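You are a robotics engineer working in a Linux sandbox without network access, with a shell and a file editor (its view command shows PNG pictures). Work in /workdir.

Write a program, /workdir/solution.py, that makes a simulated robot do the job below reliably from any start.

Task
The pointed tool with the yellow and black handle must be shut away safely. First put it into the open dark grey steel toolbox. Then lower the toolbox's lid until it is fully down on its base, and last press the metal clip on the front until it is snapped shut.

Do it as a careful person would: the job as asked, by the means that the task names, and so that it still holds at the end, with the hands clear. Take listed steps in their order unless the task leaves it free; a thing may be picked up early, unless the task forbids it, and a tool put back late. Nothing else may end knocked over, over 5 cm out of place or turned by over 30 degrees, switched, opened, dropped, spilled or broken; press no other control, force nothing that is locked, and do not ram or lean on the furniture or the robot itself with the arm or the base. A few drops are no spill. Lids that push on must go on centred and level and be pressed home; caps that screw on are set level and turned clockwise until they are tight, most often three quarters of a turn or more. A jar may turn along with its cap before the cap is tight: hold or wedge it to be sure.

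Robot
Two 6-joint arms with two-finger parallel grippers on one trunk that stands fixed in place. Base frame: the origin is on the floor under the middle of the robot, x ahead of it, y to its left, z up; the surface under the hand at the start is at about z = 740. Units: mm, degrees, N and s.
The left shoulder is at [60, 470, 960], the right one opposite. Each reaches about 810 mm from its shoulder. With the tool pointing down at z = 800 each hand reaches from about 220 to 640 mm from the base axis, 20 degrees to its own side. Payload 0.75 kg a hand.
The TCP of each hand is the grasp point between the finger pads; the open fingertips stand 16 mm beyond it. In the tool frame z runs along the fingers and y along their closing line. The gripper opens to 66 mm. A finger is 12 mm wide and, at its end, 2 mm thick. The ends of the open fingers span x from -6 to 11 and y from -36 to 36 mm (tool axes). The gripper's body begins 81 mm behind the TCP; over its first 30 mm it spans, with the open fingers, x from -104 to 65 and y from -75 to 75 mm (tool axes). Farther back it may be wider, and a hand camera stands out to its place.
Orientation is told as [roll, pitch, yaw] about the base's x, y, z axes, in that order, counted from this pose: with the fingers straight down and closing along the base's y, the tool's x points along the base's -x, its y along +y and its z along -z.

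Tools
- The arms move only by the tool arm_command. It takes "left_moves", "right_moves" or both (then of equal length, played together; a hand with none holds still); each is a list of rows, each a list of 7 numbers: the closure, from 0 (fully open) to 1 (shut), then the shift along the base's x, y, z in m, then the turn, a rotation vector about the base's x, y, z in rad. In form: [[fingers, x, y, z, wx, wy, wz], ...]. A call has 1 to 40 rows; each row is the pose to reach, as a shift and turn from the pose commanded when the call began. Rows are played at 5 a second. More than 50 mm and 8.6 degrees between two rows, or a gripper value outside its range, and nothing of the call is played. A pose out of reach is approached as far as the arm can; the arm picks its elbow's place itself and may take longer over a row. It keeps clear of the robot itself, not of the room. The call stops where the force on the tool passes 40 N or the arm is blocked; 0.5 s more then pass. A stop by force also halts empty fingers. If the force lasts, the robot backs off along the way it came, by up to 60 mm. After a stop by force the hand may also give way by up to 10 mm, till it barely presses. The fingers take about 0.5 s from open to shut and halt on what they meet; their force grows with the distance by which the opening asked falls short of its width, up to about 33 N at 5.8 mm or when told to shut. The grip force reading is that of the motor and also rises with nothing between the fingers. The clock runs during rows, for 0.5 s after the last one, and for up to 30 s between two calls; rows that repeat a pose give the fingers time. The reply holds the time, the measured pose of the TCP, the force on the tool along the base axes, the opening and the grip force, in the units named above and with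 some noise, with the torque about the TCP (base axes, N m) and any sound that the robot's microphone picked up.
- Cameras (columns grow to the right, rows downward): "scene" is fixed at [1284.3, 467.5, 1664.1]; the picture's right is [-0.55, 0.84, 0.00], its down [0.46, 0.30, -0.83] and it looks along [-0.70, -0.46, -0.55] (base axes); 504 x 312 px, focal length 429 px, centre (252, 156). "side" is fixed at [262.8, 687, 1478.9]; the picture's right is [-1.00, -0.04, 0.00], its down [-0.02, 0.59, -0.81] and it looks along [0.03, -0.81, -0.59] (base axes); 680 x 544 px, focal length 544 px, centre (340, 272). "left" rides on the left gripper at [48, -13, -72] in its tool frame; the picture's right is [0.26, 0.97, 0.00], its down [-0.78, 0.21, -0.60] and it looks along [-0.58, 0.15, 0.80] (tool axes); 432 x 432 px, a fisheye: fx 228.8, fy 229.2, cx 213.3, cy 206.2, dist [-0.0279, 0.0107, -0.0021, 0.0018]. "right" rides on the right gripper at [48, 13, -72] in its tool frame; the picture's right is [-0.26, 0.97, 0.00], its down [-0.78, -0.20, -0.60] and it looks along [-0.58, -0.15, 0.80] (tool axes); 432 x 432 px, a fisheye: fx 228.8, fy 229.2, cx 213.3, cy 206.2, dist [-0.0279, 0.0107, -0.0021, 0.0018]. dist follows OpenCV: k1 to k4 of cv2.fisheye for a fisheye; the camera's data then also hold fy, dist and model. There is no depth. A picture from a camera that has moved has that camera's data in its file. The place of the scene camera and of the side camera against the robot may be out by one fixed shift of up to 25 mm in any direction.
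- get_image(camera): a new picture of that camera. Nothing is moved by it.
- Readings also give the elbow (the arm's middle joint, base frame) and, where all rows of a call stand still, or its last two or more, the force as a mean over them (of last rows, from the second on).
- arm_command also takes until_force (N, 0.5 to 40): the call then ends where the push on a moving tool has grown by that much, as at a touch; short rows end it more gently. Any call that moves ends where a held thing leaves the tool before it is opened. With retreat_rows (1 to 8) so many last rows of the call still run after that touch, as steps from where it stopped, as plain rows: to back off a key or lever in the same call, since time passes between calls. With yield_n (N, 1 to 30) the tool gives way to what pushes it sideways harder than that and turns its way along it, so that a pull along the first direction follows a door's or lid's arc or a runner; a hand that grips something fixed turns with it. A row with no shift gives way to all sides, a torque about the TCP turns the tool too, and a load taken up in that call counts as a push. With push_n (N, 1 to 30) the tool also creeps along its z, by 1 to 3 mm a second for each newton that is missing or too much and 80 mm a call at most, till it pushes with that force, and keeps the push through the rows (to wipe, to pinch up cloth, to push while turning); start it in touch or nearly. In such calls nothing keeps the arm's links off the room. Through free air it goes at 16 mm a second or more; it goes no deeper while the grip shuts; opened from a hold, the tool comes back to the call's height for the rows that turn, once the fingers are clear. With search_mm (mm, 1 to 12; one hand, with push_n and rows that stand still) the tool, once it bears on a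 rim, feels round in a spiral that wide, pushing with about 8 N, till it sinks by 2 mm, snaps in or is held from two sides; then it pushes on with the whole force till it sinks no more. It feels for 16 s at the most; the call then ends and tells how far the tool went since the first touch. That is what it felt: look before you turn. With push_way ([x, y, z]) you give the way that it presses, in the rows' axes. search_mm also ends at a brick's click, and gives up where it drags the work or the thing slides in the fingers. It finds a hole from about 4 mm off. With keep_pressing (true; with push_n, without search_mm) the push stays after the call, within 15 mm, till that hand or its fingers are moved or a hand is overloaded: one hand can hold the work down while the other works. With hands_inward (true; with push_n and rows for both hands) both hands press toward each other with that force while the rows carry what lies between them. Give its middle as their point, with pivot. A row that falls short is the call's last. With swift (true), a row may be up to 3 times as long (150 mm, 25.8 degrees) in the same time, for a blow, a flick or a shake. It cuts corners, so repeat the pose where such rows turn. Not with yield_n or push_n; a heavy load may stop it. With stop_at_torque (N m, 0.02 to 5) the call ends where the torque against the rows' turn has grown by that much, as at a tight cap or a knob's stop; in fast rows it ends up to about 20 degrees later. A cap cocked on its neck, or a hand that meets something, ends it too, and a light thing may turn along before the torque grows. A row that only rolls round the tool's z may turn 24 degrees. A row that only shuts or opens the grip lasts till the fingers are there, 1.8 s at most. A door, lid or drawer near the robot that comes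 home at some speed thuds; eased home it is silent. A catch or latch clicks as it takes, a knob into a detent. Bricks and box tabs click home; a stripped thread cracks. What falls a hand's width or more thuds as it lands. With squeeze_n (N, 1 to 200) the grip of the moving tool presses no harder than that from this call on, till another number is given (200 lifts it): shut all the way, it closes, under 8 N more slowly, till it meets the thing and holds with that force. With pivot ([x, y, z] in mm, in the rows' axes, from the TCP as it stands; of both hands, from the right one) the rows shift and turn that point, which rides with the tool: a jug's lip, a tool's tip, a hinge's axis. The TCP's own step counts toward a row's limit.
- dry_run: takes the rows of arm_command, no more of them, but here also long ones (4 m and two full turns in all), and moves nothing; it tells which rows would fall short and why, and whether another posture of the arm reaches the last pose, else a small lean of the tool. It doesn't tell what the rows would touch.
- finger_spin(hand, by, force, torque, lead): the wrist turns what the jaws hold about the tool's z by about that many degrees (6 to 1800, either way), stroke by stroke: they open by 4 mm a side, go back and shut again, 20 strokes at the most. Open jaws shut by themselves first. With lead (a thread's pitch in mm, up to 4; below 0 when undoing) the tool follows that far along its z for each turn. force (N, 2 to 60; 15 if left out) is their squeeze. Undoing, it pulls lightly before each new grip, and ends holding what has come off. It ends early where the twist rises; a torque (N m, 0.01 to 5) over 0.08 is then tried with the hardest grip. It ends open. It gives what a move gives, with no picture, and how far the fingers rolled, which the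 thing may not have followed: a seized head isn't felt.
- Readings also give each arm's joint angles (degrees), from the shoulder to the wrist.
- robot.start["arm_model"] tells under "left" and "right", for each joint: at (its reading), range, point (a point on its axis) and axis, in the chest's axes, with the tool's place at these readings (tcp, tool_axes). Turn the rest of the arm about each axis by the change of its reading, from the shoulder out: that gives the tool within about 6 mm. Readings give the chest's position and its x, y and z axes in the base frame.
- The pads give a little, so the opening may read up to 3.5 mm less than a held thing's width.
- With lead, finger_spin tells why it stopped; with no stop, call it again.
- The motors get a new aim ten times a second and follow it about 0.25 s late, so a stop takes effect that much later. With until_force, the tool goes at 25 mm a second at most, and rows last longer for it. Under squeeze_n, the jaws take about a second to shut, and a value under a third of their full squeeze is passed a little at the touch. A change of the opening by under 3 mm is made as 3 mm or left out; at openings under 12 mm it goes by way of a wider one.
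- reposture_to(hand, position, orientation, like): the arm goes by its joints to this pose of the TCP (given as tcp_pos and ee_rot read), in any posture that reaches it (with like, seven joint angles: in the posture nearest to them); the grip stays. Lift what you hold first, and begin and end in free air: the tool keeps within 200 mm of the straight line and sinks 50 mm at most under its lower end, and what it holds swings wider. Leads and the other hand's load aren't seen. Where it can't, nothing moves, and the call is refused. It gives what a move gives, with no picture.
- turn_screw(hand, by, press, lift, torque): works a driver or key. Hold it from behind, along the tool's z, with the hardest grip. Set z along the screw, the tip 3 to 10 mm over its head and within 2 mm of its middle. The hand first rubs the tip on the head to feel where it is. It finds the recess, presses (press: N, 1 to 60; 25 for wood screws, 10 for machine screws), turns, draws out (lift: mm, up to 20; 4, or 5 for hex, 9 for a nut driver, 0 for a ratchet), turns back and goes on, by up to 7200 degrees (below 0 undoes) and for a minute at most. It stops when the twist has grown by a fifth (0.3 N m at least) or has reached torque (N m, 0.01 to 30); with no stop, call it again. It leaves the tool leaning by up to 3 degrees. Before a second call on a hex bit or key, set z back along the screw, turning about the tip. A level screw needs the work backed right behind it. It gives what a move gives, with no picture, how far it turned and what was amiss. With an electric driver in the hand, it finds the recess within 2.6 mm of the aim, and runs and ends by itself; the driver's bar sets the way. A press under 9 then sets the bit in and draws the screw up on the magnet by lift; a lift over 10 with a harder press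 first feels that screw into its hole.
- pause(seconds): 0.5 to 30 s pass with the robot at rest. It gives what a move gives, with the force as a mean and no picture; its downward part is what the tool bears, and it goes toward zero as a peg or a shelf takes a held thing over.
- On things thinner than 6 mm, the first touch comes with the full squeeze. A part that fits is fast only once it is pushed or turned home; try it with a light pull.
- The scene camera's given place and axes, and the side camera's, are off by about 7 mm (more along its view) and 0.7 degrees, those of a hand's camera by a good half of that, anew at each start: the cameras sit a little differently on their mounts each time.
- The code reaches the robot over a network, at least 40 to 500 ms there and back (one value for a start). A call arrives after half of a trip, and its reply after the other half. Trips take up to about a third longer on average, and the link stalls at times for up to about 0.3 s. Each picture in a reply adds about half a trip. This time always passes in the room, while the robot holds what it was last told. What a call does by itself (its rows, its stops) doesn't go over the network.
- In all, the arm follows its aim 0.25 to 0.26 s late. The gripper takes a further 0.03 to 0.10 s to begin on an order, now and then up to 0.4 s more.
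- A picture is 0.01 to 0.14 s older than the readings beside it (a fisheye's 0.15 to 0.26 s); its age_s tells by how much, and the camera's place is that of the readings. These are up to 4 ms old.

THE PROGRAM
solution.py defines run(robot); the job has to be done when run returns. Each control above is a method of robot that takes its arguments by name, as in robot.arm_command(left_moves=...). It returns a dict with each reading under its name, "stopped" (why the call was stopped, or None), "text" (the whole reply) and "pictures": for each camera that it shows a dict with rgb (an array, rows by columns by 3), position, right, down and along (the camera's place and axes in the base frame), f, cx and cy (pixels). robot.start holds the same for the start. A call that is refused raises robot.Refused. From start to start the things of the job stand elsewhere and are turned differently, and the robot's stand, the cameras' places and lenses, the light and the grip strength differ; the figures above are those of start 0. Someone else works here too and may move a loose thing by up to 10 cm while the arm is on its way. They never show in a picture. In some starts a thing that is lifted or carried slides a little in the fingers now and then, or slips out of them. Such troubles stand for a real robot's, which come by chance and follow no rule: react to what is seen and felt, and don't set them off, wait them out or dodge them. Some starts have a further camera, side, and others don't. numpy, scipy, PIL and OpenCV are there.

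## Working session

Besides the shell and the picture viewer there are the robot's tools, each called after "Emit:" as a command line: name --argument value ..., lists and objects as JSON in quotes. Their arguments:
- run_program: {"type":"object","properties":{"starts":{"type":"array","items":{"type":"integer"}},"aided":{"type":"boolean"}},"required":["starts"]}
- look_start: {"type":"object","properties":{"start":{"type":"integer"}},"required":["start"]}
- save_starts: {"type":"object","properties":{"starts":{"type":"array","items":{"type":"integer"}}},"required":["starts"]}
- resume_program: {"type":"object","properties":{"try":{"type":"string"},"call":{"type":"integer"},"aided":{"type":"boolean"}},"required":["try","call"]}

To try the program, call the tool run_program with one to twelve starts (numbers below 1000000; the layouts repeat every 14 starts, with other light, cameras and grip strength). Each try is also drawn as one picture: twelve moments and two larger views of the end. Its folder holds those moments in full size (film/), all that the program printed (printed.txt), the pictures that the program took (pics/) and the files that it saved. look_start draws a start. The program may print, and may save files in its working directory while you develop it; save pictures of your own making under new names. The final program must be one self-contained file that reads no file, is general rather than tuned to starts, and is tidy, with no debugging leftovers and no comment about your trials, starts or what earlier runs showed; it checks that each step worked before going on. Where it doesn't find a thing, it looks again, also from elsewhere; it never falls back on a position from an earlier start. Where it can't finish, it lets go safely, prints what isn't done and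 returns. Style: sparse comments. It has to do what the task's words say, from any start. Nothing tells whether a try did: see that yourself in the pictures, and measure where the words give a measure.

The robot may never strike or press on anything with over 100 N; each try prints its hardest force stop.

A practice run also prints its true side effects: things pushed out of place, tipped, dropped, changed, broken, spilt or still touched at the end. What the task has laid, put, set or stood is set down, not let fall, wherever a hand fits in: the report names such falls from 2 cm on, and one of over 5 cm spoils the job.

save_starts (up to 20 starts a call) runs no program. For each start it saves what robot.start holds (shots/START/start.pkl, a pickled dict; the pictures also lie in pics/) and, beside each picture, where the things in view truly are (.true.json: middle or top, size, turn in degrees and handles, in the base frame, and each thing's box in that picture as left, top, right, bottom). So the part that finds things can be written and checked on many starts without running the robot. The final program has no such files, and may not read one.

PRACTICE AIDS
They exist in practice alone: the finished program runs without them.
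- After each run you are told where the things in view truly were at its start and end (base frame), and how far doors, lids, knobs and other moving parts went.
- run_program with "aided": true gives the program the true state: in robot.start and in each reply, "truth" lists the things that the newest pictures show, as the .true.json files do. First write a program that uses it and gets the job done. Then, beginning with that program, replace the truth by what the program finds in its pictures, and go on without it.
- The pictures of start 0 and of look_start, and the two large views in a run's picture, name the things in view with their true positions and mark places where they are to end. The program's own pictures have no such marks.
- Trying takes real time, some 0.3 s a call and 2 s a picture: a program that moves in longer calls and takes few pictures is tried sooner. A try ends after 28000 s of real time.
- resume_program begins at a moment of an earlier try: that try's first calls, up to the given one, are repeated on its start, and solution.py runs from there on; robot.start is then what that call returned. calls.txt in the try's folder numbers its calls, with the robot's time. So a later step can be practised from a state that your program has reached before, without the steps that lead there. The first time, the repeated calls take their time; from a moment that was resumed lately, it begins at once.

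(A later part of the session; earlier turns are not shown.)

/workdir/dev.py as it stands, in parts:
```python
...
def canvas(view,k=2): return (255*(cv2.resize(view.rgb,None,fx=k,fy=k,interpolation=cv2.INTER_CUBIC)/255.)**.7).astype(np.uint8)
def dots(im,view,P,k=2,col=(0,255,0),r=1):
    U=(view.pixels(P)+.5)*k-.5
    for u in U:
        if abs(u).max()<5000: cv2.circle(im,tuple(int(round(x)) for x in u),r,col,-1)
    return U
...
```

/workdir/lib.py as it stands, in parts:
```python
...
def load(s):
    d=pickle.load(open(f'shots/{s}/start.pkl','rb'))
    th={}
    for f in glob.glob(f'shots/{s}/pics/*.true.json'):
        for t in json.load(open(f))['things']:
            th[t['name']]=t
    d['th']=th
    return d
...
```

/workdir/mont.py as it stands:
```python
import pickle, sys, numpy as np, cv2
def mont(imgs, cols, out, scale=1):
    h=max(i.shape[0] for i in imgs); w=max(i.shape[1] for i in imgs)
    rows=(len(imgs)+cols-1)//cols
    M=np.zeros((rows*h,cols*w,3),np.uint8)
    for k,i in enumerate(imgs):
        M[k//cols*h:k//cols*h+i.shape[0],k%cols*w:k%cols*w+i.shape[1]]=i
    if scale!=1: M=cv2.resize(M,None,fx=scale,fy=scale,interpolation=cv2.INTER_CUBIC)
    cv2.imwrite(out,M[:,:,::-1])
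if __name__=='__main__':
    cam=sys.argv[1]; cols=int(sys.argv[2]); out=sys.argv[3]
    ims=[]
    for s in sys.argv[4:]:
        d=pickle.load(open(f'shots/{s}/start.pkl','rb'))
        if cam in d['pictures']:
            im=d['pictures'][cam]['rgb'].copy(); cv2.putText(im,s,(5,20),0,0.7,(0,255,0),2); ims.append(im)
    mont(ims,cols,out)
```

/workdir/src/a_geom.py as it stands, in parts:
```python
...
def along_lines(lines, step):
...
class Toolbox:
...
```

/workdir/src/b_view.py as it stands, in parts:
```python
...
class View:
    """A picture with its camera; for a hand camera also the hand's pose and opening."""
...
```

```bash
cd /workdir && ls runs/008_start0 | grep -v pkl | tr '\n' ' '; sed -e 's/np.float64//g; s/array//g; s/\. / /g; s/\.\]/]/g; s/  */ /g' runs/008_start0/log.txt | cut -c1-170
```

```text
calls.txt film film.png fit_001_left.jpg fit_002_right.jpg fit_004_right.jpg fit_008_left.jpg fit_049_left.jpg fit_091_left.jpg fit_120_right.jpg fit_126_right.jpg fit_136_right.jpg fit_138_right.jpg fit_140_right.jpg fit_150_right.jpg fit_155_right.jpg fit_157_right.jpg fit_162_left.jpg fit_182_left.jpg log.txt pics printed.txt room.png solution.py  BOX 1 left [ 493 -131 733] yaw -34.5 tilt [-0.7 -1.8 3.2] [(105.0, (0.46))] mount [ 0.2 1.8 -6.2] 0.54
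 BOX 2 right [ 489 -135 741] yaw -34.5 tilt [-1.6 -1.7 1.3] [(105.0, (0.61))] mount [-2.2 -2.6 -2.5] 0.56
 3 r t12 p[ 426 -241 1020] err[-2 -3 -1] gap66 F[-5 -8 -1] st506 q[ 32 15 78 1 88 -24]
 BOX 4 right [ 486 -136 743] yaw -34.5 tilt [-1.3 -1.3 1.6] [(105.0, (0.49))] mount [-2.2 -2.6 -2.5] 0.56
 TOOL None
== tool_is_in False
 TOOL (([435., 171., 751]), ([-66., 75., -0]), (0.4), '')
 6 l t18 p[408 205 897] err[-4 0 11] gap66 F[2 0 6] st433 q[ 35 17 100 6 56 -20]
 7 l t19 p[412 205 887] err[-1 3 0] gap66 F[1 0 4] st433 q[ 35 18 100 4 54 -19]
 BOX 8 left [ 488 -138 737] yaw -34.5 tilt [-1.1 -1.5 2.2] [(105.0, (0.45))] mount [ 0.6 1.8 -4.7] 0.56
 TOOL (([420., 171., 748]), ([-67., 74., -3]), (4.9), ([ -6 , -14.8, 141.9]))
 9 l t22 p[404 185 795] err[-5 -1 -5] gap53 F[-15 2 2] st456 q[ 40 34 94 -0 55 -10]
 10 l t23 p[408 183 799] err[-0 -1 -1] gap53 F[-12 1 1] st459 q[ 40 34 93 -0 56 -10]
 TOOL (([418., 173., 750]), ([-69., 72., -1]), (7.4), ([-14.6, 0.4, 48.9]))
 12 l t26 p[407 184 763] err[ 3 -1 6] gap53 F[ 4 -1 5] st455 q[ 39 38 94 0 50 -10]
 13 l t27 p[406 186 758] err[1 1 1] gap53 F[ 5 -1 9] st453 q[39 38 94 -0 49 -9]
 TOOL (([422., 172., 746]), ([-66., 75., -3]), (1.7), ([-21.5, 1.1, 12.3]))
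 15 l t28 p[407 185 758] err[-2 -2 5] gap53 F[-17 -0 17] st455 q[ 39 38 94 0 50 -12]
 16 l t30 p[408 185 757] err[-1 -2 5] gap54 F[-26 1 26] st457 q[ 39 39 93 0 50 -12]
 STOP 17 stopped in row 3 (left hand): the force on the tool passed its limit at 43 N (the readings are from after the stop); the commanded
 17 l t31 p[407 185 758] err[-1 -2 5] gap53 F[-4 1 1] st457 q[ 39 39 93 0 50 -13]
 18 l t32 p[408 184 758] err[-0 -2 5] gap53 F[-1 -2 8] st458 q[ 39 39 93 0 50 -13]
 TOOL (([422., 172., 746]), ([-66., 75., -3]), (1.8), ([-18.5, 1.5, 11.8]))
 20 l t34 p[409 184 758] err[ 0 -2 5] gap54 F[-5 -1 18] st457 q[ 39 39 93 0 50 -12]
 21 l t35 p[409 184 758] err[ 0 -2 5] gap54 F[-17 -1 23] st457 q[ 39 39 93 0 50 -12]
 22 l t36 p[409 185 757] err[ 0 -1 5] gap54 F[-13 -1 33] st457 q[ 39 39 93 0 50 -12]
 STOP 23 stopped in row 3 (left hand): the force on the tool passed its limit at 44 N (the readings are from after the stop); the commanded
 23 l t37 p[409 184 758] err[ 0 -2 5] gap53 F[-4 -0 2] st457 q[ 39 39 93 0 50 -12]
 TOOL (([422., 172., 745]), ([-66., 75., -3]), (1.5), ([-18.3, 1.4, 12 ]))
 25 l t38 p[409 184 758] err[ 0 -2 5] gap53 F[-11 0 7] st457 q[ 39 39 93 0 50 -12]
 26 l t40 p[409 184 758] err[ 1 -2 5] gap53 F[-9 -1 16] st457 q[ 39 39 93 0 50 -12]
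 27 l t41 p[410 184 758] err[ 1 -1 5] gap54 F[-17 -2 24] st457 q[ 39 38 93 0 50 -12]
 28 l t42 p[410 184 758] err[ 1 -1 5] gap54 F[-8 -2 32] st456 q[ 39 38 93 0 50 -12]
 TOOL (([423., 172., 746]), ([-66., 75., -3]), (1.8), ([-18 , 0.8, 12.1]))
 STOP 30 stopped in row 3 (left hand): the force on the tool passed its limit at 40 N (the readings are from after the stop); the commanded
 30 l t44 p[409 184 758] err[-0 -2 5] gap53 F[ 2 -1 3] st457 q[ 39 39 93 0 50 -12]
 31 l t45 p[409 184 758] err[ 0 -2 5] gap53 F[ 1 -1 11] st457 q[ 39 39 93 0 50 -12]
 32 l t46 p[409 184 758] err[ 0 -2 5] gap53 F[-9 1 16] st457 q[ 39 39 93 0 50 -12]
 33 l t47 p[410 184 758] err[ 0 -2 5] gap54 F[-21 0 24] st457 q[ 39 39 93 -0 50 -12]
 TOOL (([423., 172., 745]), ([-66., 75., -3]), (1.6), ([-17.8, 0.9, 12.3]))
 35 l t49 p[410 184 758] err[ 1 -1 5] gap54 F[-23 -0 31] st457 q[ 39 39 93 -0 50 -12]
 STOP 36 stopped in row 2 (left hand): the force on the tool passed its limit at 40 N (the readings are from after the stop); the commanded
 36 l t50 p[409 184 758] err[ 0 -2 5] gap53 F[-2 -0 2] st458 q[ 39 39 93 -0 50 -12]
 37 l t51 p[409 184 758] err[ 0 -2 5] gap53 F[ 3 -1 9] st457 q[ 39 39 93 -0 50 -12]
 38 l t52 p[410 184 758] err[ 0 -2 5] gap53 F[-10 -1 14] st458 q[ 39 39 93 -0 50 -12]
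 TOOL (([423., 172., 745]), ([-66., 75., -3]), (1.7), ([-17.7, 1.1, 12.1]))
 40 l t54 p[410 184 758] err[ 1 -1 5] gap54 F[-5 -2 25] st457 q[ 39 39 93 -0 50 -12]
 41 l t55 p[410 184 757] err[ 1 -1 5] gap54 F[-19 -1 31] st457 q[ 39 39 93 0 50 -12]
 STOP 42 stopped in row 3 (left hand): the force on the tool passed its limit at 42 N (the readings are from after the stop); the commanded
 42 l t56 p[409 184 758] err[ 0 -2 5] gap53 F[-4 0 1] st457 q[ 39 39 93 0 50 -12]
 43 l t57 p[410 184 758] err[ 1 -1 5] gap53 F[-8 -1 6] st457 q[ 39 39 93 0 50 -12]
 TOOL (([422., 172., 745]), ([-66., 75., -3]), (1.6), ([-17.6, 0.7, 12.1]))
 45 l t59 p[409 187 826] err[ -5 1 -21] gap53 F[ 0 -1 -9] st465 q[ 39 31 91 0 61 -12]
== pick False
 TOOL (([428., 145., 750]), ([-61., 79., 0]), (4.4), '')
 47 l t64 p[413 173 896] err[ 8 1 11] gap66 F[12 -0 1] st451 q[ 39 20 95 3 56 -16]
 48 l t65 p[405 176 886] err[ 0 -1 1] gap66 F[12 -1 0] st444 q[ 39 20 97 3 55 -17]
 BOX 49 left [ 487 -140 736] yaw -34.5 tilt [-1 -1.8 1.6] [(105.0, (0.47))] mount [ 0.6 1.8 -4.7] 0.56
 TOOL (([420., 171., 750]), ([-68., 73., -2]), (6.1), ([ 12.9, 7.4, 136.1]))
 50 l t68 p[406 184 810] err[-2 -2 9] gap53 F[-10 1 3] st456 q[ 39 32 94 0 56 -10]
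 51 l t69 p[406 184 801] err[-2 -2 -1] gap53 F[-14 1 2] st458 q[ 39 33 93 0 56 -10]
 TOOL (([418., 173., 750]), ([-68., 73., -1]), (9.1), ([-15.5, 0.2, 50.7]))
 53 l t72 p[407 185 760] err[2 0 2] gap53 F[ 3 -1 4] st455 q[ 39 38 94 0 50 -10]
 54 l t73 p[406 186 758] err[1 0 0] gap53 F[ 2 -0 6] st454 q[ 39 38 94 0 50 -10]
 TOOL (([423., 172., 746]), ([-65., 76., -3]), (1.6), ([-21.6, 1.4, 11.9]))
 56 l t74 p[407 186 757] err[-3 -2 5] gap53 F[-15 0 13] st456 q[ 39 38 94 0 50 -12]
 57 l t76 p[408 185 757] err[-1 -2 5] gap54 F[-23 0 23] st458 q[ 39 39 93 0 51 -13]
 STOP 58 stopped in row 3 (left hand): the force on the tool passed its limit at 40 N (the readings are from after the stop); the commanded
 58 l t77 p[408 185 758] err[-2 -2 5] gap53 F[-5 1 1] st459 q[ 39 39 93 0 51 -13]
 59 l t78 p[409 185 758] err[-0 -2 5] gap53 F[ 1 -0 7] st458 q[ 39 39 93 1 50 -13]
 TOOL (([422., 172., 746]), ([-65., 76., -3]), (1.7), ([-18.3, 1.2, 11.7]))
 61 l t79 p[409 185 758] err[-0 -2 5] gap54 F[-7 0 15] st457 q[ 39 39 93 0 50 -13]
 62 l t80 p[409 185 758] err[-0 -2 5] gap54 F[-14 -0 22] st457 q[ 39 39 93 0 50 -12]
 63 l t82 p[409 185 758] err[-0 -1 5] gap54 F[-26 1 26] st457 q[ 39 39 93 0 50 -12]
 STOP 64 stopped in row 2 (left hand): the force on the tool passed its limit at 40 N (the readings are from after the stop); the commanded
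 64 l t83 p[408 185 758] err[-1 -2 5] gap53 F[-5 0 0] st457 q[ 39 39 93 0 50 -12]
 TOOL (([422., 172., 746]), ([-65., 76., -3]), (1.5), ([-18.5, 1.1, 11.8]))
 66 l t84 p[409 185 758] err[-1 -2 5] gap53 F[-7 0 6] st457 q[ 39 39 93 0 50 -12]
 67 l t85 p[409 185 757] err[-0 -1 5] gap53 F[-20 -1 15] st458 q[ 39 39 93 1 50 -13]
 68 l t86 p[409 185 758] err[ 0 -1 5] gap54 F[-22 1 20] st458 q[ 39 39 93 0 50 -12]
 STOP 69 stopped in row 3 (left hand): the force on the tool passed its limit at 40 N (the readings are from after the stop); the commanded
 69 l t88 p[409 185 758] err[-0 -2 5] gap53 F[-5 1 0] st458 q[ 39 39 93 0 50 -12]
 TOOL (([422., 171., 745]), ([-65., 76., -3]), (1.5), ([-18.3, 0.9, 12 ]))
 71 l t89 p[410 184 758] err[ 0 -1 5] gap53 F[ 3 0 10] st458 q[ 39 39 93 0 50 -12]
 72 l t90 p[410 184 758] err[ 1 -1 5] gap53 F[-9 0 14] st458 q[ 39 39 93 1 50 -12]
 73 l t92 p[410 184 758] err[ 1 -1 5] gap54 F[-15 2 20] st458 q[ 39 39 93 1 50 -12]
 74 l t93 p[410 184 758] err[ 1 -1 5] gap54 F[-11 -0 31] st458 q[ 39 39 93 0 50 -12]
 TOOL (([422., 172., 746]), ([-65., 76., -3]), (1.9), ([-17.7, 0.3, 11.7]))
 STOP 76 stopped in row 3 (left hand): the force on the tool passed its limit at 40 N (the readings are from after the stop); the commanded
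 76 l t94 p[410 184 758] err[ 1 -1 5] gap53 F[-4 0 1] st458 q[ 39 39 93 0 50 -12]
 77 l t95 p[410 184 758] err[ 1 -1 5] gap53 F[-4 -2 6] st458 q[ 39 39 93 0 50 -12]
 78 l t96 p[410 184 758] err[ 1 -1 5] gap53 F[-7 -0 14] st458 q[ 39 39 93 0 50 -13]
 79 l t98 p[410 184 757] err[ 1 -1 5] gap54 F[-21 0 21] st458 q[ 39 39 93 0 50 -12]
 TOOL (([423., 172., 746]), ([-65., 76., -3]), (1.8), ([-17.6, 0.3, 12 ]))
 81 l t99 p[410 184 758] err[ 1 -1 5] gap54 F[-24 1 27] st458 q[ 39 39 93 0 50 -12]
 STOP 82 stopped in row 3 (left hand): the force on the tool passed its limit at 40 N (the readings are from after the stop); the commanded
 82 l t100 p[410 184 758] err[ 1 -1 5] gap53 F[-5 0 0] st458 q[ 39 39 93 0 50 -12]
 83 l t102 p[410 184 758] err[ 1 -1 5] gap53 F[-1 -0 6] st458 q[ 39 39 93 0 50 -12]
 84 l t103 p[410 185 757] err[ 1 -1 5] gap53 F[-5 -1 14] st458 q[ 39 39 93 1 50 -13]
 TOOL (([422., 171., 746]), ([-65., 76., -3]), (1.6), ([-17.5, 0.2, 11.9]))
 86 l t105 p[411 188 824] err[ -4 2 -23] gap53 F[-2 -0 -8] st468 q[ 38 32 90 1 62 -12]
== pick False
 87 l t109 p[ 407 224 1040] err[ 9 -1 0] gap66 F[-0 0 -8] st509 q[36 13 77 -1 90 0]
 TOOL (([405., 173., 750]), ([-71., 70., -2]), (4.5), ([-26.7, -47.9, 290 ]))
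 89 l t114 p[393 186 907] err[-4 0 20] gap66 F[2 1 5] st462 q[40 20 92 1 68 -6]
 90 l t115 p[394 185 885] err[-3 -0 -2] gap66 F[-6 2 2] st465 q[40 24 91 0 68 -7]
 BOX 91 left [ 485 -137 742] yaw -34.5 tilt [-0.9 -1.4 2.5] [(105.0, (0.56))] mount [ 2.2 -0.3 -11.2] 0.59
 TOOL (([414., 172., 758]), ([-70., 71., -2]), (7.1), ([-25 , 5 , 125.9]))
 92 l t118 p[404 180 812] err[ 5 -3 2] gap53 F[ 0 -0 5] st459 q[40 32 93 0 57 -8]
 93 l t119 p[401 187 805] err[-2 1 -5] gap53 F[ 7 -1 2] st453 q[40 32 94 0 56 -9]
 94 l t120 p[400 187 805] err[-3 1 -5] gap53 F[-1 -0 -4] st453 q[40 32 94 1 56 -9]
 95 l t121 p[401 187 805] err[-3 1 -5] gap53 F[ 9 -1 -5] st453 q[40 32 94 0 56 -9]
 TOOL (([418., 171., 753]), ([-69., 72., -3]), (6.4), ([-23.3, 0.4, 52.4]))
 97 l t124 p[408 182 775] err[ 5 -0 16] gap53 F[2 1 5] st452 q[40 36 95 0 50 -9]
 98 l t125 p[403 184 759] err[-1 -1 -1] gap53 F[-3 -0 5] st452 q[40 38 95 0 49 -9]
 TOOL (([420., 172., 751]), ([-66., 75., -3]), (1.6), ([-20.4, 2.6, 7.2]))
 100 l t127 p[403 184 759] err[0 0 0] gap21 F[-8 1 6] st452 q[40 38 95 0 49 -9]
 101 l t129 p[399 188 829] err[ -7 1 -20] gap21 F[ -1 0 -10] st460 q[40 30 92 0 62 -9]
 TOOL (([411., 170., 818]), ([-57., 82., 5]), (8.2), ([-21.5, -3 , 9.4]))
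== pick True
 103 l t134 p[397 85 992] err[ 9 -0 7] gap21 F[10 2 -3] st382 q[ 29 22 113 112 67 -41]
 104 l t135 p[389 89 998] err[-0 -1 13] gap21 F[ 2 -1 5] st379 q[ 29 23 114 112 72 -45]
 105 l t136 p[388 91 983] err[-2 -0 -2] gap21 F[4 0 2] st378 q[ 28 25 114 111 73 -45]
 TOOL (([410., 82., 977]), ([-99., -9., 12]), (4.8), ([-22 , 2.7, 8.5]))
 108 r t147 p[436 -43 973] err[-2 -4 -0] gap66 F[ -6 -15 5] st460 q[ 30 37 92 106 72 145]
 TOOL (([415., 83., 972]), ([-99., -3., 16]), (2.3), ([ -8.7, 2.1, 128 ]))
 110 r t150 p[436 30 968] err[ 0 1 -1] gap66 F[ -4 -20 5] st486 q[ 38 42 84 114 62 146]
 TOOL (([412., 82., 972]), ([-99., -1., 16]), (4.6), ([-23.5, 0.5, 52.9]))
 112 r t152 p[430 76 968] err[ 0 -2 -0] gap66 F[ -4 -21 4] st509 q[ 43 46 77 116 56 149]
 TOOL (([411., 82., 973]), ([-98., -1., 19]), (4.2), ([-21.6, -0.9, 5.9]))
 114 r t155 p[431 76 968] err[0 0 0] gap21 F[ -2 -19 3] st509 q[ 43 46 77 116 56 149]
 115 l t157 p[388 92 980] err[0 0 0] gap66 F[-5 -1 2] st378 q[ 28 25 114 111 73 -45]
 116 l t159 p[391 191 975] err[ 0 -0 -5] gap66 F[13 2 -8] st344 q[ 13 22 122 100 83 -46]
 TOOL (([412., 80., 973]), ([-98., 4., 18]), (3.7), ([-21.2, -1.3, 3.6]))
== hand_over True
 PLACE [ 45 -140 17.8] z [ 40.6 5.3 -91.2] x [ 2.8 -99.9 -4.5] tool (([-21.2, -1.3, 3.6]), ([-1 , -0 , 0.1]))
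 119 r t172 p[ 413 -263 915] err[-1 -2 -4] gap21 F[ 4 18 -2] st406 q[ 41 11 107 -26 58 -1]
 BOX 120 right [ 476 -143 728] yaw -34.5 tilt [1.1 4.9 0.6] [(105.0, (0.43))] mount [-2.2 -2.6 -2.5] 0.56
 TOOL (([ 426., -246., 908]), ([53., 85., -5]), (5.7), ([-22.1, 2.2, 6.2]))
 PLACE [ 30 -140 21.3] z [ 40.7 3.4 -91.3] x [ -4.4 -99.7 -5.6] tool (([-22.1, 2.2, 6.2]), ([-1 , 0.1, 0 ]))
 122 r t176 p[ 386 -256 903] err[ 0 1 -1] gap21 F[ 3 18 -4] st370 q[ 47 9 116 -36 53 17]
 123 r t178 p[ 419 -272 839] err[-4 1 15] gap21 F[-0 5 5] st364 q[ 42 18 117 -44 41 24]
 124 r t180 p[ 419 -280 821] err[ 0 -5 -3] gap21 F[ -4 -11 5] st364 q[ 41 21 117 -44 40 23]
 125 r t181 p[ 424 -276 824] err[ 2 1 -0] gap21 F[ -3 -15 2] st368 q[ 41 21 116 -44 40 23]
 BOX 126 right [ 476 -138 737] yaw -34.5 tilt [-0.5 1.3 3.3] [(105.0, (0.46))] mount [-2.2 -2.6 -2.5] 0.56
 127 r t183 p[ 419 -270 782] err[-2 -1 -1] gap21 F[ -4 -13 5] st376 q[ 41 27 114 -42 38 25]
 128 r t185 p[ 422 -268 763] err[0 3 8] gap21 F[ -7 -15 20] st377 q[ 40 30 114 -45 35 29]
 129 r t187 p[ 424 -267 763] err[1 4 8] gap21 F[-11 -21 29] st379 q[ 40 31 114 -45 34 29]
 STOP 130 stopped in row 1 (right hand): the force on the tool passed its limit at 45 N (the readings are from after the stop); the commande
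 130 r t188 p[ 429 -271 766] err[0 0 0] gap32 F[-0 -2 -6] st380 q[ 40 30 114 -46 35 29]
 131 r t189 p[ 426 -273 784] err[ -2 -3 -13] gap36 F[ 1 1 -10] st381 q[ 40 28 113 -41 38 23]
 132 r t192 p[ 393 -252 914] err[ 2 1 -0] gap36 F[ 2 -1 -10] st393 q[ 45 10 110 -30 57 13]
== put_down None
 133 l t197 p[ 313 401 1062] err[2 2 2] gap66 F[10 5 5] st403 q[ 15 -17 108 1 91 14]
 134 r t201 p[ 418 -239 1028] err[-1 4 12] gap36 F[ -8 -15 -8] st500 q[ 33 12 80 0 86 -22]
 135 r t202 p[ 418 -241 1022] err[1 3 6] gap36 F[0 3 6] st498 q[ 32 13 81 0 86 -23]
 BOX 136 right [ 481 -134 739] yaw -34.5 tilt [-1.1 -0.5 1.7] [(105.0, (0.51))] mount [-2.2 -2.6 -2.5] 0.56
 TOOL (([ 449., -253., 760]), ([62., 78., -1]), (0.5), ([ -6.8, -28.9, 262.4]))
== tool_is_in True
== stow_tool None
 137 r t207 p[ 428 -419 1127] err[-2 -2 -3] gap66 F[1 1 6] st459 q[-13 -5 93 42 88 -61]
 BOX 138 right [ 484 -141 740] yaw -34.5 tilt [-1.6 -0 1.5] [(105.0, (0.47))] mount [-2.1 -3 -2 ] 0.67
 139 r t210 p[ 506 -444 1112] err[ 1 1 -2] gap66 F[-6 -2 -1] st512 q[-15 11 76 44 90 -62]
 BOX 140 right [ 482 -144 745] yaw -34.5 tilt [-1.2 1.4 1.6] [(105.0, (0.41))] mount [-2.1 -3 -2 ] 0.67
 141 r t212 p[ 507 -448 1112] err[ 5 3 -7] gap66 F[17 5 7] st512 q[-15 12 76 44 90 -63]
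 142 r t213 p[ 504 -448 1115] err[ 2 0 -4] gap66 F[20 7 7] st508 q[-15 10 77 44 89 -63]
 143 r t214 p[ 502 -448 1117] err[ 1 -0 -3] gap66 F[12 5 -0] st507 q[-15 10 77 44 89 -64]
 144 r t217 p[ 512 -407 1072] err[-5 -4 10] gap66 F[12 4 7] st481 q[ -9 10 86 44 78 -66]
 145 r t218 p[ 514 -405 1066] err[-4 -2 4] gap66 F[-9 -5 -1] st481 q[ -9 10 86 44 77 -66]
 146 r t219 p[ 518 -404 1059] err[-1 1 -2] gap66 F[-17 -8 -6] st482 q[ -9 12 86 44 77 -66]
 147 r t224 p[ 400 -320 1058] err[ 4 3 -3] gap66 F[ 8 13 5] st388 q[ 36 -14 111 -26 60 -14]
 148 r t228 p[ 326 -275 1006] err[-3 -1 7] gap66 F[1 3 3] st344 q[ 66 -2 122 -58 80 34]
 149 r t230 p[ 306 -261 942] err[ 1 -0 -3] gap66 F[-0 2 3] st336 q[ 74 15 124 -63 88 54]
 BOX 150 right [ 476 -140 741] yaw -34.5 tilt [-0.4 -0.2 2 ] [(5, (0.44)), (8, (0.46)), (11, (0.51)), (14, (0.51))] mount [-2.1 -3 -2 ] 0.67
 151 r t234 p[ 294 -256 927] err[ 3 -3 -0] gap66 F[ 7 -12 1] st342 q[ 77 24 123 -64 94 59]
 152 r t236 p[ 293 -253 927] err[ 0 -1 -0] gap66 F[ 7 -14 0] st343 q[ 77 24 122 -64 94 59]
 153 r t242 p[ 246 -216 912] err[-1 2 4] gap66 F[ 9 -11 5] st370 q[ 86 29 116 -58 99 62]
 154 r t243 p[ 232 -204 928] err[ 1 1 -12] gap66 F[ 3 -2 -9] st383 q[ 88 29 113 -57 103 58]
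 BOX 155 right [ 472 -139 737] yaw -34.5 tilt [-0.9 -0.8 0.8] [(0, (0.48)), (4, (0.45)), (10, (0.46)), (30, (0.36)), (60, (0.39)), (105.0, (0.41))] mount [-2.1 -3 -2 ] 0.
== lower_lid None
 156 r t251 p[ 349 -249 1036] err[-4 4 2] gap66 F[ 4 17 5] st461 q[37 2 92 1 87 3]
 BOX 157 right [ 476 -135 742] yaw -34.5 tilt [-2 0.4 1.5] [(0, (0.38))] mount [-2.1 -3 -2 ] 0.67
 158 r t253 p[ 353 -251 977] err[-1 -0 13] gap0 F[-0 2 7] st418 q[ 37 2 104 0 72 -0]
 159 r t255 p[ 354 -253 963] err[ 1 -1 -1] gap0 F[-0 2 7] st418 q[ 36 4 104 -0 72 -0]
 160 r t256 p[ 354 -253 952] err[0 0 0] gap0 F[-0 3 24] st411 q[ 36 4 106 -0 69 -0]
== hold_lid None
 161 l t260 p[252 -49 899] err[-0 5 -3] gap66 F[-16 14 -2] st536 q[72 37 67 -8 67 38]
 BOX 162 left [ 486 -127 743] yaw -34.5 tilt [-0.6 -0.6 2.2] [(0, (0.48))] mount [ 2.2 -0.3 -11.2] 0.59
 163 l t263 p[261 -59 819] err[-1 -6 5] gap10 F[-0 -2 4] st530 q[72 44 69 -9 56 39]
 164 l t264 p[265 -55 814] err[ 0 -1 -0] gap10 F[ 3 -2 5] st528 q[ 71 45 70 -10 55 40]
 STOP 165 stopped in row 6 (left hand): the force on the tool passed its limit at 40 N (the readings are from after the stop); the commanded
 165 l t266 p[280 -66 809] err[-28 -1 -59] gap10 F[12 -9 2] st549 q[70 49 61 -8 60 37]
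 166 l t270 p[327 -98 876] err[ 1 -1 -13] gap10 F[ 14 -11 -3] st529 q[ 71 42 70 -33 41 54]
 167 l t272 p[ 339 -106 894] err[ 0 -1 2] gap10 F[ 12 -10 -2] st525 q[ 71 41 71 -42 37 61]
 168 l t273 p[ 339 -107 894] err[-4 -0 0] gap10 F[-18 13 -5] st526 q[ 71 41 71 -41 37 61]
 169 l t275 p[ 339 -108 894] err[-3 -1 -0] gap10 F[-29 18 -3] st529 q[ 71 41 70 -40 38 60]
 170 l t276 p[ 340 -110 894] err[-2 -2 0] gap10 F[-28 17 -3] st531 q[ 71 42 69 -39 38 59]
 171 l t278 p[ 341 -114 894] err[-0 -3 0] gap10 F[-29 17 -4] st535 q[ 71 43 67 -38 38 58]
 172 l t279 p[ 343 -118 894] err[-0 -2 -0] gap10 F[-31 16 -3] st539 q[ 71 44 66 -38 39 57]
 173 l t280 p[ 344 -122 894] err[-1 -2 0] gap10 F[-33 16 -3] st543 q[ 71 44 64 -37 39 56]
 174 l t282 p[ 346 -126 894] err[-0 -2 -0] gap10 F[-29 14 -3] st546 q[ 71 45 62 -36 39 55]
 175 l t283 p[ 348 -128 894] err[-2 -1 0] gap10 F[-29 12 -3] st549 q[ 71 46 61 -36 40 54]
 176 l t285 p[ 349 -132 894] err[-1 -2 0] gap10 F[-35 15 -3] st552 q[ 71 47 60 -35 40 53]
 177 l t286 p[ 350 -134 894] err[-1 -1 -0] gap10 F[-32 13 -3] st554 q[ 71 47 59 -34 40 53]
 178 l t288 p[ 353 -138 894] err[-0 -1 -0] gap10 F[-33 13 -4] st558 q[ 70 48 57 -34 41 52]
 HEARD 179 heard: click
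 179 l t289 p[ 356 -141 894] err[ 1 -1 1] gap10 F[-35 14 -3] st562 q[ 70 49 55 -33 41 51]
 180 l t292 p[296 -54 928] err[16 17 0] gap10 F[ 14 -10 -4] st471 q[ 75 27 89 -49 37 72]
 181 l t294 p[296 -54 928] err[0 0 0] gap66 F[ 2 -1 0] st471 q[ 75 27 89 -49 37 72]
 BOX 182 left [ 519 -149 747] yaw -34.5 tilt [-0.9 -2.2 -1.4] [(0, (0.4))] mount [ 2.5 -0.5 -12.1] 0.60
 183 r t298 p[ 357 -253 1030] err[ 1 2 -12] gap0 F[ 0 -0 -9] st458 q[36 2 93 -0 85 -0]
== snap_clip None
cpu 30.534574934
```

View /workdir/runs/008_start0/film.png

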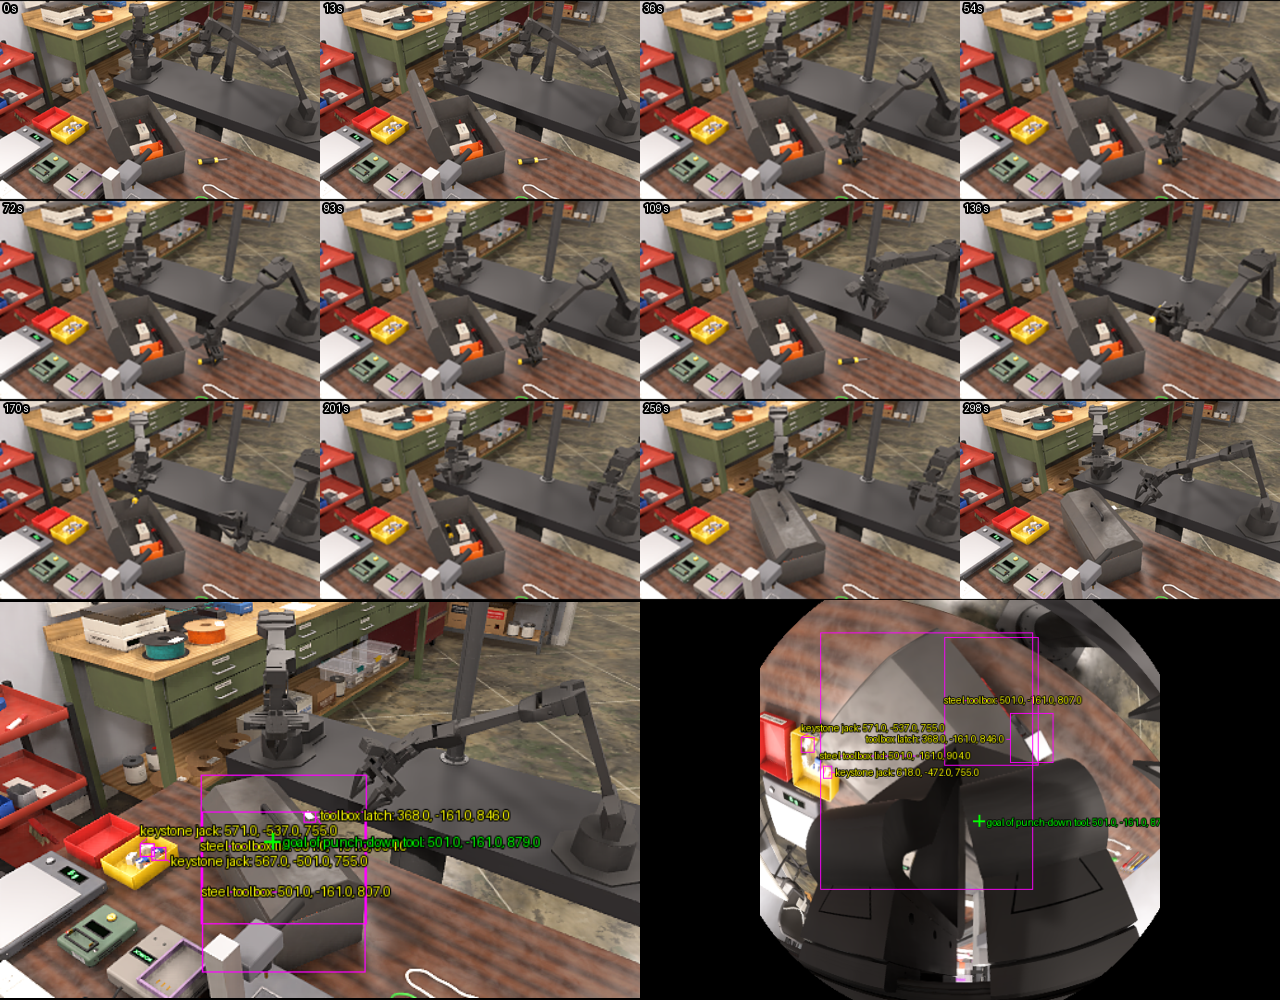

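```bash
cd /workdir && cat >> dev.py <<'EOF'
def fitview(f):
    rgb,eye,axes,f_,centre,bend,hand,o,yaw,lid,latch=pickle.load(open(f,'rb'))
    v=View.__new__(View); v.rgb,v.eye,v.axes,v.f,v.centre,v.bend,v.hand=rgb,eye,axes,f_,centre,bend,hand; v.size=np.array(rgb.shape[1::-1]); v._edges={}
    return v,Toolbox(o,yaw,lid,latch)
EOF
cat > t11.py <<'EOF'
from dev import *
ims=[]
lines = np.array([[(6.4, 0.4, 16), (-0.6, 0.4, 16)], [(-0.6, 0.4, 16), (-21.1, 5.3, -45.8)],[(6.4, 7.4, 16), (18.3, 20.8, -31.3)]]) + [0, 33, 0]
P=along_lines(np.vstack([lines, lines * [1, -1, 1]]), 2)[0]
for n in ('008','091'):
    v,b=fitview(f'runs/008_start0/fit_{n}_left.pkl'); im=canvas(v,4); p,R,_=v.hand
    base=v.eye-R@({'008':[.6,1.8,-4.7],'091':[2.2,-.3,-11.2]}[n])
    for m,col in (([.6,1.8,-4.7],(0,255,0)),([2.2,-.3,-11.2],(255,0,255))):
        v.eye=base+R@m; dots(im,v,P@R.T+p,4,col,2)
    ims.append(im[450:1728])
mont(ims,1,'v/a.png',.7)
EOF
python3 t11.py
```

```text
(no output)
```

View /workdir/v/a.png

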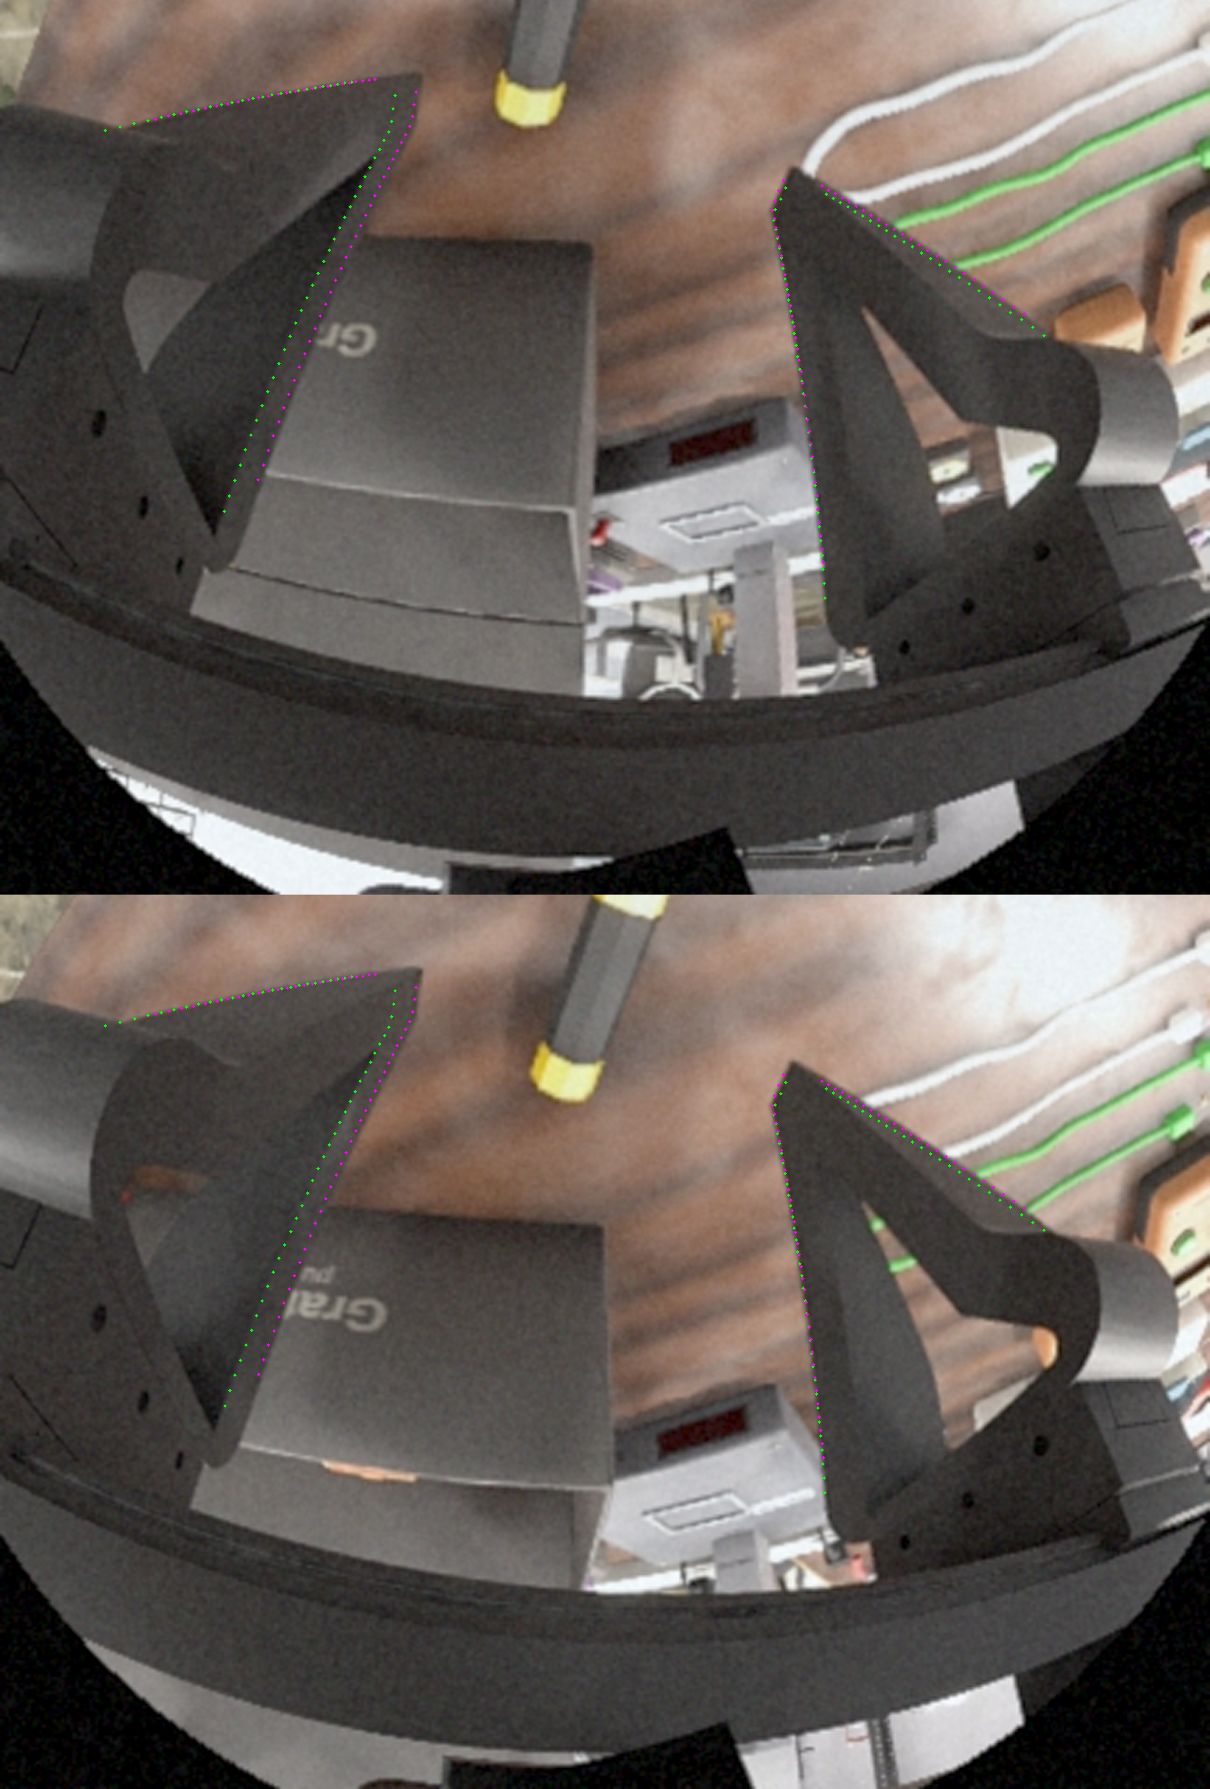

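```bash
cd /workdir && ls && cat mk.sh && cat src/a_geom.py
```

```text
core.py
dbg.py
dev.py
e1.py
e2.py
e3.py
e4.py
fake.py
lib.py
mk.sh
mont.py
pics
pm.py
runs
shots
solution.py
src
start0
t1.py
t10.py
t11.py
t2.py
t3.py
t4.py
t5.py
t6.py
t7.py
t8.py
t9.py
tab.py
v
cat src/*.py > solution.py; [ "$1" = dbg ] && cat dbg.py >> solution.py; python3 -c "import ast;ast.parse(open('solution.py').read())"; wc -l solution.py
import itertools

import cv2
import numpy as np
from scipy.optimize import least_squares
from scipy.spatial import ConvexHull
from scipy.spatial.transform import Rotation

TABLE = 740.0
AHEAD, LEFT, UP = np.eye(3)
DOWN = np.diag([-1.0, 1.0, -1.0])
rad = np.radians
norm = np.linalg.norm


class Failed(Exception):
    pass


class Slipped(Failed):
    pass


# ---------------------------------------------------------------- geometry

def unit(v):
    return np.asarray(v, float) / norm(v, axis=-1, keepdims=True)


def rot(v):
    return Rotation.from_rotvec(v).as_matrix()


def rotvec(R):
    return Rotation.from_matrix(R).as_rotvec()


def frame(z, x):
    """Hand orientation with the fingers along z and the camera's side toward x."""
    z = unit(z)
    y = unit(np.cross(z, x))
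    return np.column_stack([np.cross(y, z), y, z])


def astride(axis, z):
    """Hand orientation with the camera's side along axis and the fingers about along z."""
    y = unit(np.cross(z, axis))
    return np.column_stack([axis, y, np.cross(axis, y)])


def block(xs, ys, zs):
    return np.array(list(itertools.product(xs, ys, zs)), float)


def faces(corners):
    return np.unique(ConvexHull(corners).equations.round(5), axis=0)


def hidden(points, eye, solids, grow=-1.0):
    """Which points a convex solid hides from the eye."""
    out = np.zeros(len(points), bool)
    for planes in solids:
        a = points @ planes[:, :3].T + planes[:, 3] - grow
        b = planes[:, :3] @ eye + planes[:, 3] - grow
        t = a / np.where(np.abs(a - b) < 1e-9, 1e-9, a - b)
        enter = np.where(a > 0, np.where(b > 0, 2, t), 0).max(1)
        leave = np.where(b > 0, t, 1).min(1)
        out |= enter < leave
    return out


def hand_parts(gap):
    """Corners of the gripper's convex parts in the tool frame."""
    parts = [block((-32, 26), (-75, 75), (-115, -81)), block((-104, -30), (-28, 28), (-135, -81)),
             block((-35, 35), (-35, 35), (-230, -111))]
    for side in (-1, 1):
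        inner = gap / 2
        finger = np.vstack([block((-6, 11), (inner, inner + 2), (16,)),
                            block((-21, 22), (inner + 3, inner + 38), (-48, -81))])
        parts.append(finger * [1, side, 1])
    return parts


# Toolbox frame: origin under its middle, x from the front to the hinge, y to the left, z up.
HALF_X, HALF_Y, RIM, WALL = 105.0, 230.0, 135.0, 4.0
LID_OPEN, LATCH_OPEN = 105.0, 70.0
LID_PROFILE = [(0, 0), (210, 0), (210, 22), (165, 55), (45, 55), (0, 22)]
LATCH_Y, LATCH_HALF = -66.0, 18.0


def on_lid(out, y, up, angle):
    c, s = np.cos(rad(angle)), np.sin(rad(angle))
    return np.array([HALF_X - out * c + up * s, y, RIM + 1 + out * s + up * c])


def on_latch(out, y, front, angle):
    c, s = np.cos(rad(angle)), np.sin(rad(angle))
    return np.array([-HALF_X - 3 - out * s - front * c, LATCH_Y + y, 60 + out * c - front * s])


def loop(corners):
    return list(zip(corners, list(corners[1:]) + [corners[0]]))


def along_lines(lines, step):
    points, ways = [], []
    for a, b in np.array(lines, float):
        n = max(2, int(norm(b - a) / step))
        points.append(a + (b - a) * ((np.arange(n) + 0.5) / n)[:, None])
        ways.append(np.tile(unit(b - a), (n, 1)))
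    return np.vstack(points), np.vstack(ways)


def latch_lines(angle):
    w = LATCH_HALF
    plate = [(on_latch(0, y, 8, angle), on_latch(89, y, 8, angle)) for y in (-w, w)]
    return plate + loop([on_latch(91, y, f, angle) for y, f in ((-w, -2), (w, -2), (w, 18), (-w, 18))])


class Toolbox:
    def __init__(self, origin, yaw, lid=LID_OPEN, latch=LATCH_OPEN):
        self.origin, self.yaw, self.lid, self.latch = np.array(origin, float), yaw, lid, latch
        self.R = rot(UP * yaw)

    def world(self, p):
        return np.asarray(p, float) @ self.R.T + self.origin

    def local(self, p):
        return (np.asarray(p, float) - self.origin) @ self.R

    def parts(self):
        X, Y, Z = (-HALF_X, HALF_X), (-HALF_Y, HALF_Y), (0, RIM)
        parts = [block(X, Y, (0, WALL))]
        for s in (-1, 1):
            parts.append(block((s * HALF_X, s * (HALF_X - WALL)), Y, Z))
            parts.append(block(X, (s * HALF_Y, s * (HALF_Y - WALL)), Z))
        parts.append(np.array([on_lid(out, y, up, self.lid) for out, up in LID_PROFILE for y in Y]))
        latch = block((0, 94), (-LATCH_HALF, LATCH_HALF), (5, 11))
        return parts + [np.array([on_latch(*p, self.latch) for p in latch])]

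    def solids(self):
        return [faces(corners) for corners in self.parts()]

    def obstacles(self):
        base = block((-HALF_X, HALF_X), (-HALF_Y, HALF_Y), (0, RIM))
        handle = [on_lid(*p, self.lid) for p in block((95, 115), (-65, 65), (55, 92))]
        return [faces(self.world(corners)) for corners in [base, handle, *self.parts()[-2:]]]

    def outline(self, eye, step):
        """Points on the edges that show from the eye, and the edges' directions, in the box frame."""
        X, Y = HALF_X, HALF_Y
        plan = np.array([(-X, -Y), (-X, Y), (X, Y), (X, -Y)])
        lines = [((*p, 0), (*p, RIM)) for p in plan]
        lines += loop([(*p, 0) for p in plan]) + loop([(*p, RIM) for p in plan])
        lines += loop([(*(p - np.sign(p) * WALL), WALL) for p in plan])
        ends = [[on_lid(out, y, up, self.lid) for out, up in LID_PROFILE] for y in (-Y, Y)]
        lines += loop(ends[0]) + loop(ends[1]) + list(zip(*ends))[1:]
        small = loop([(-X, y, z) for y, z in ((-152, 7), (-28, 7), (-28, 27), (-152, 27))])
        small += latch_lines(self.latch)
        points, ways = (np.vstack(v) for v in zip(along_lines(lines, step), along_lines(small, step / 2)))
        shown = ~hidden(points, self.local(eye), self.solids())
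        return points[shown], ways[shown]
```

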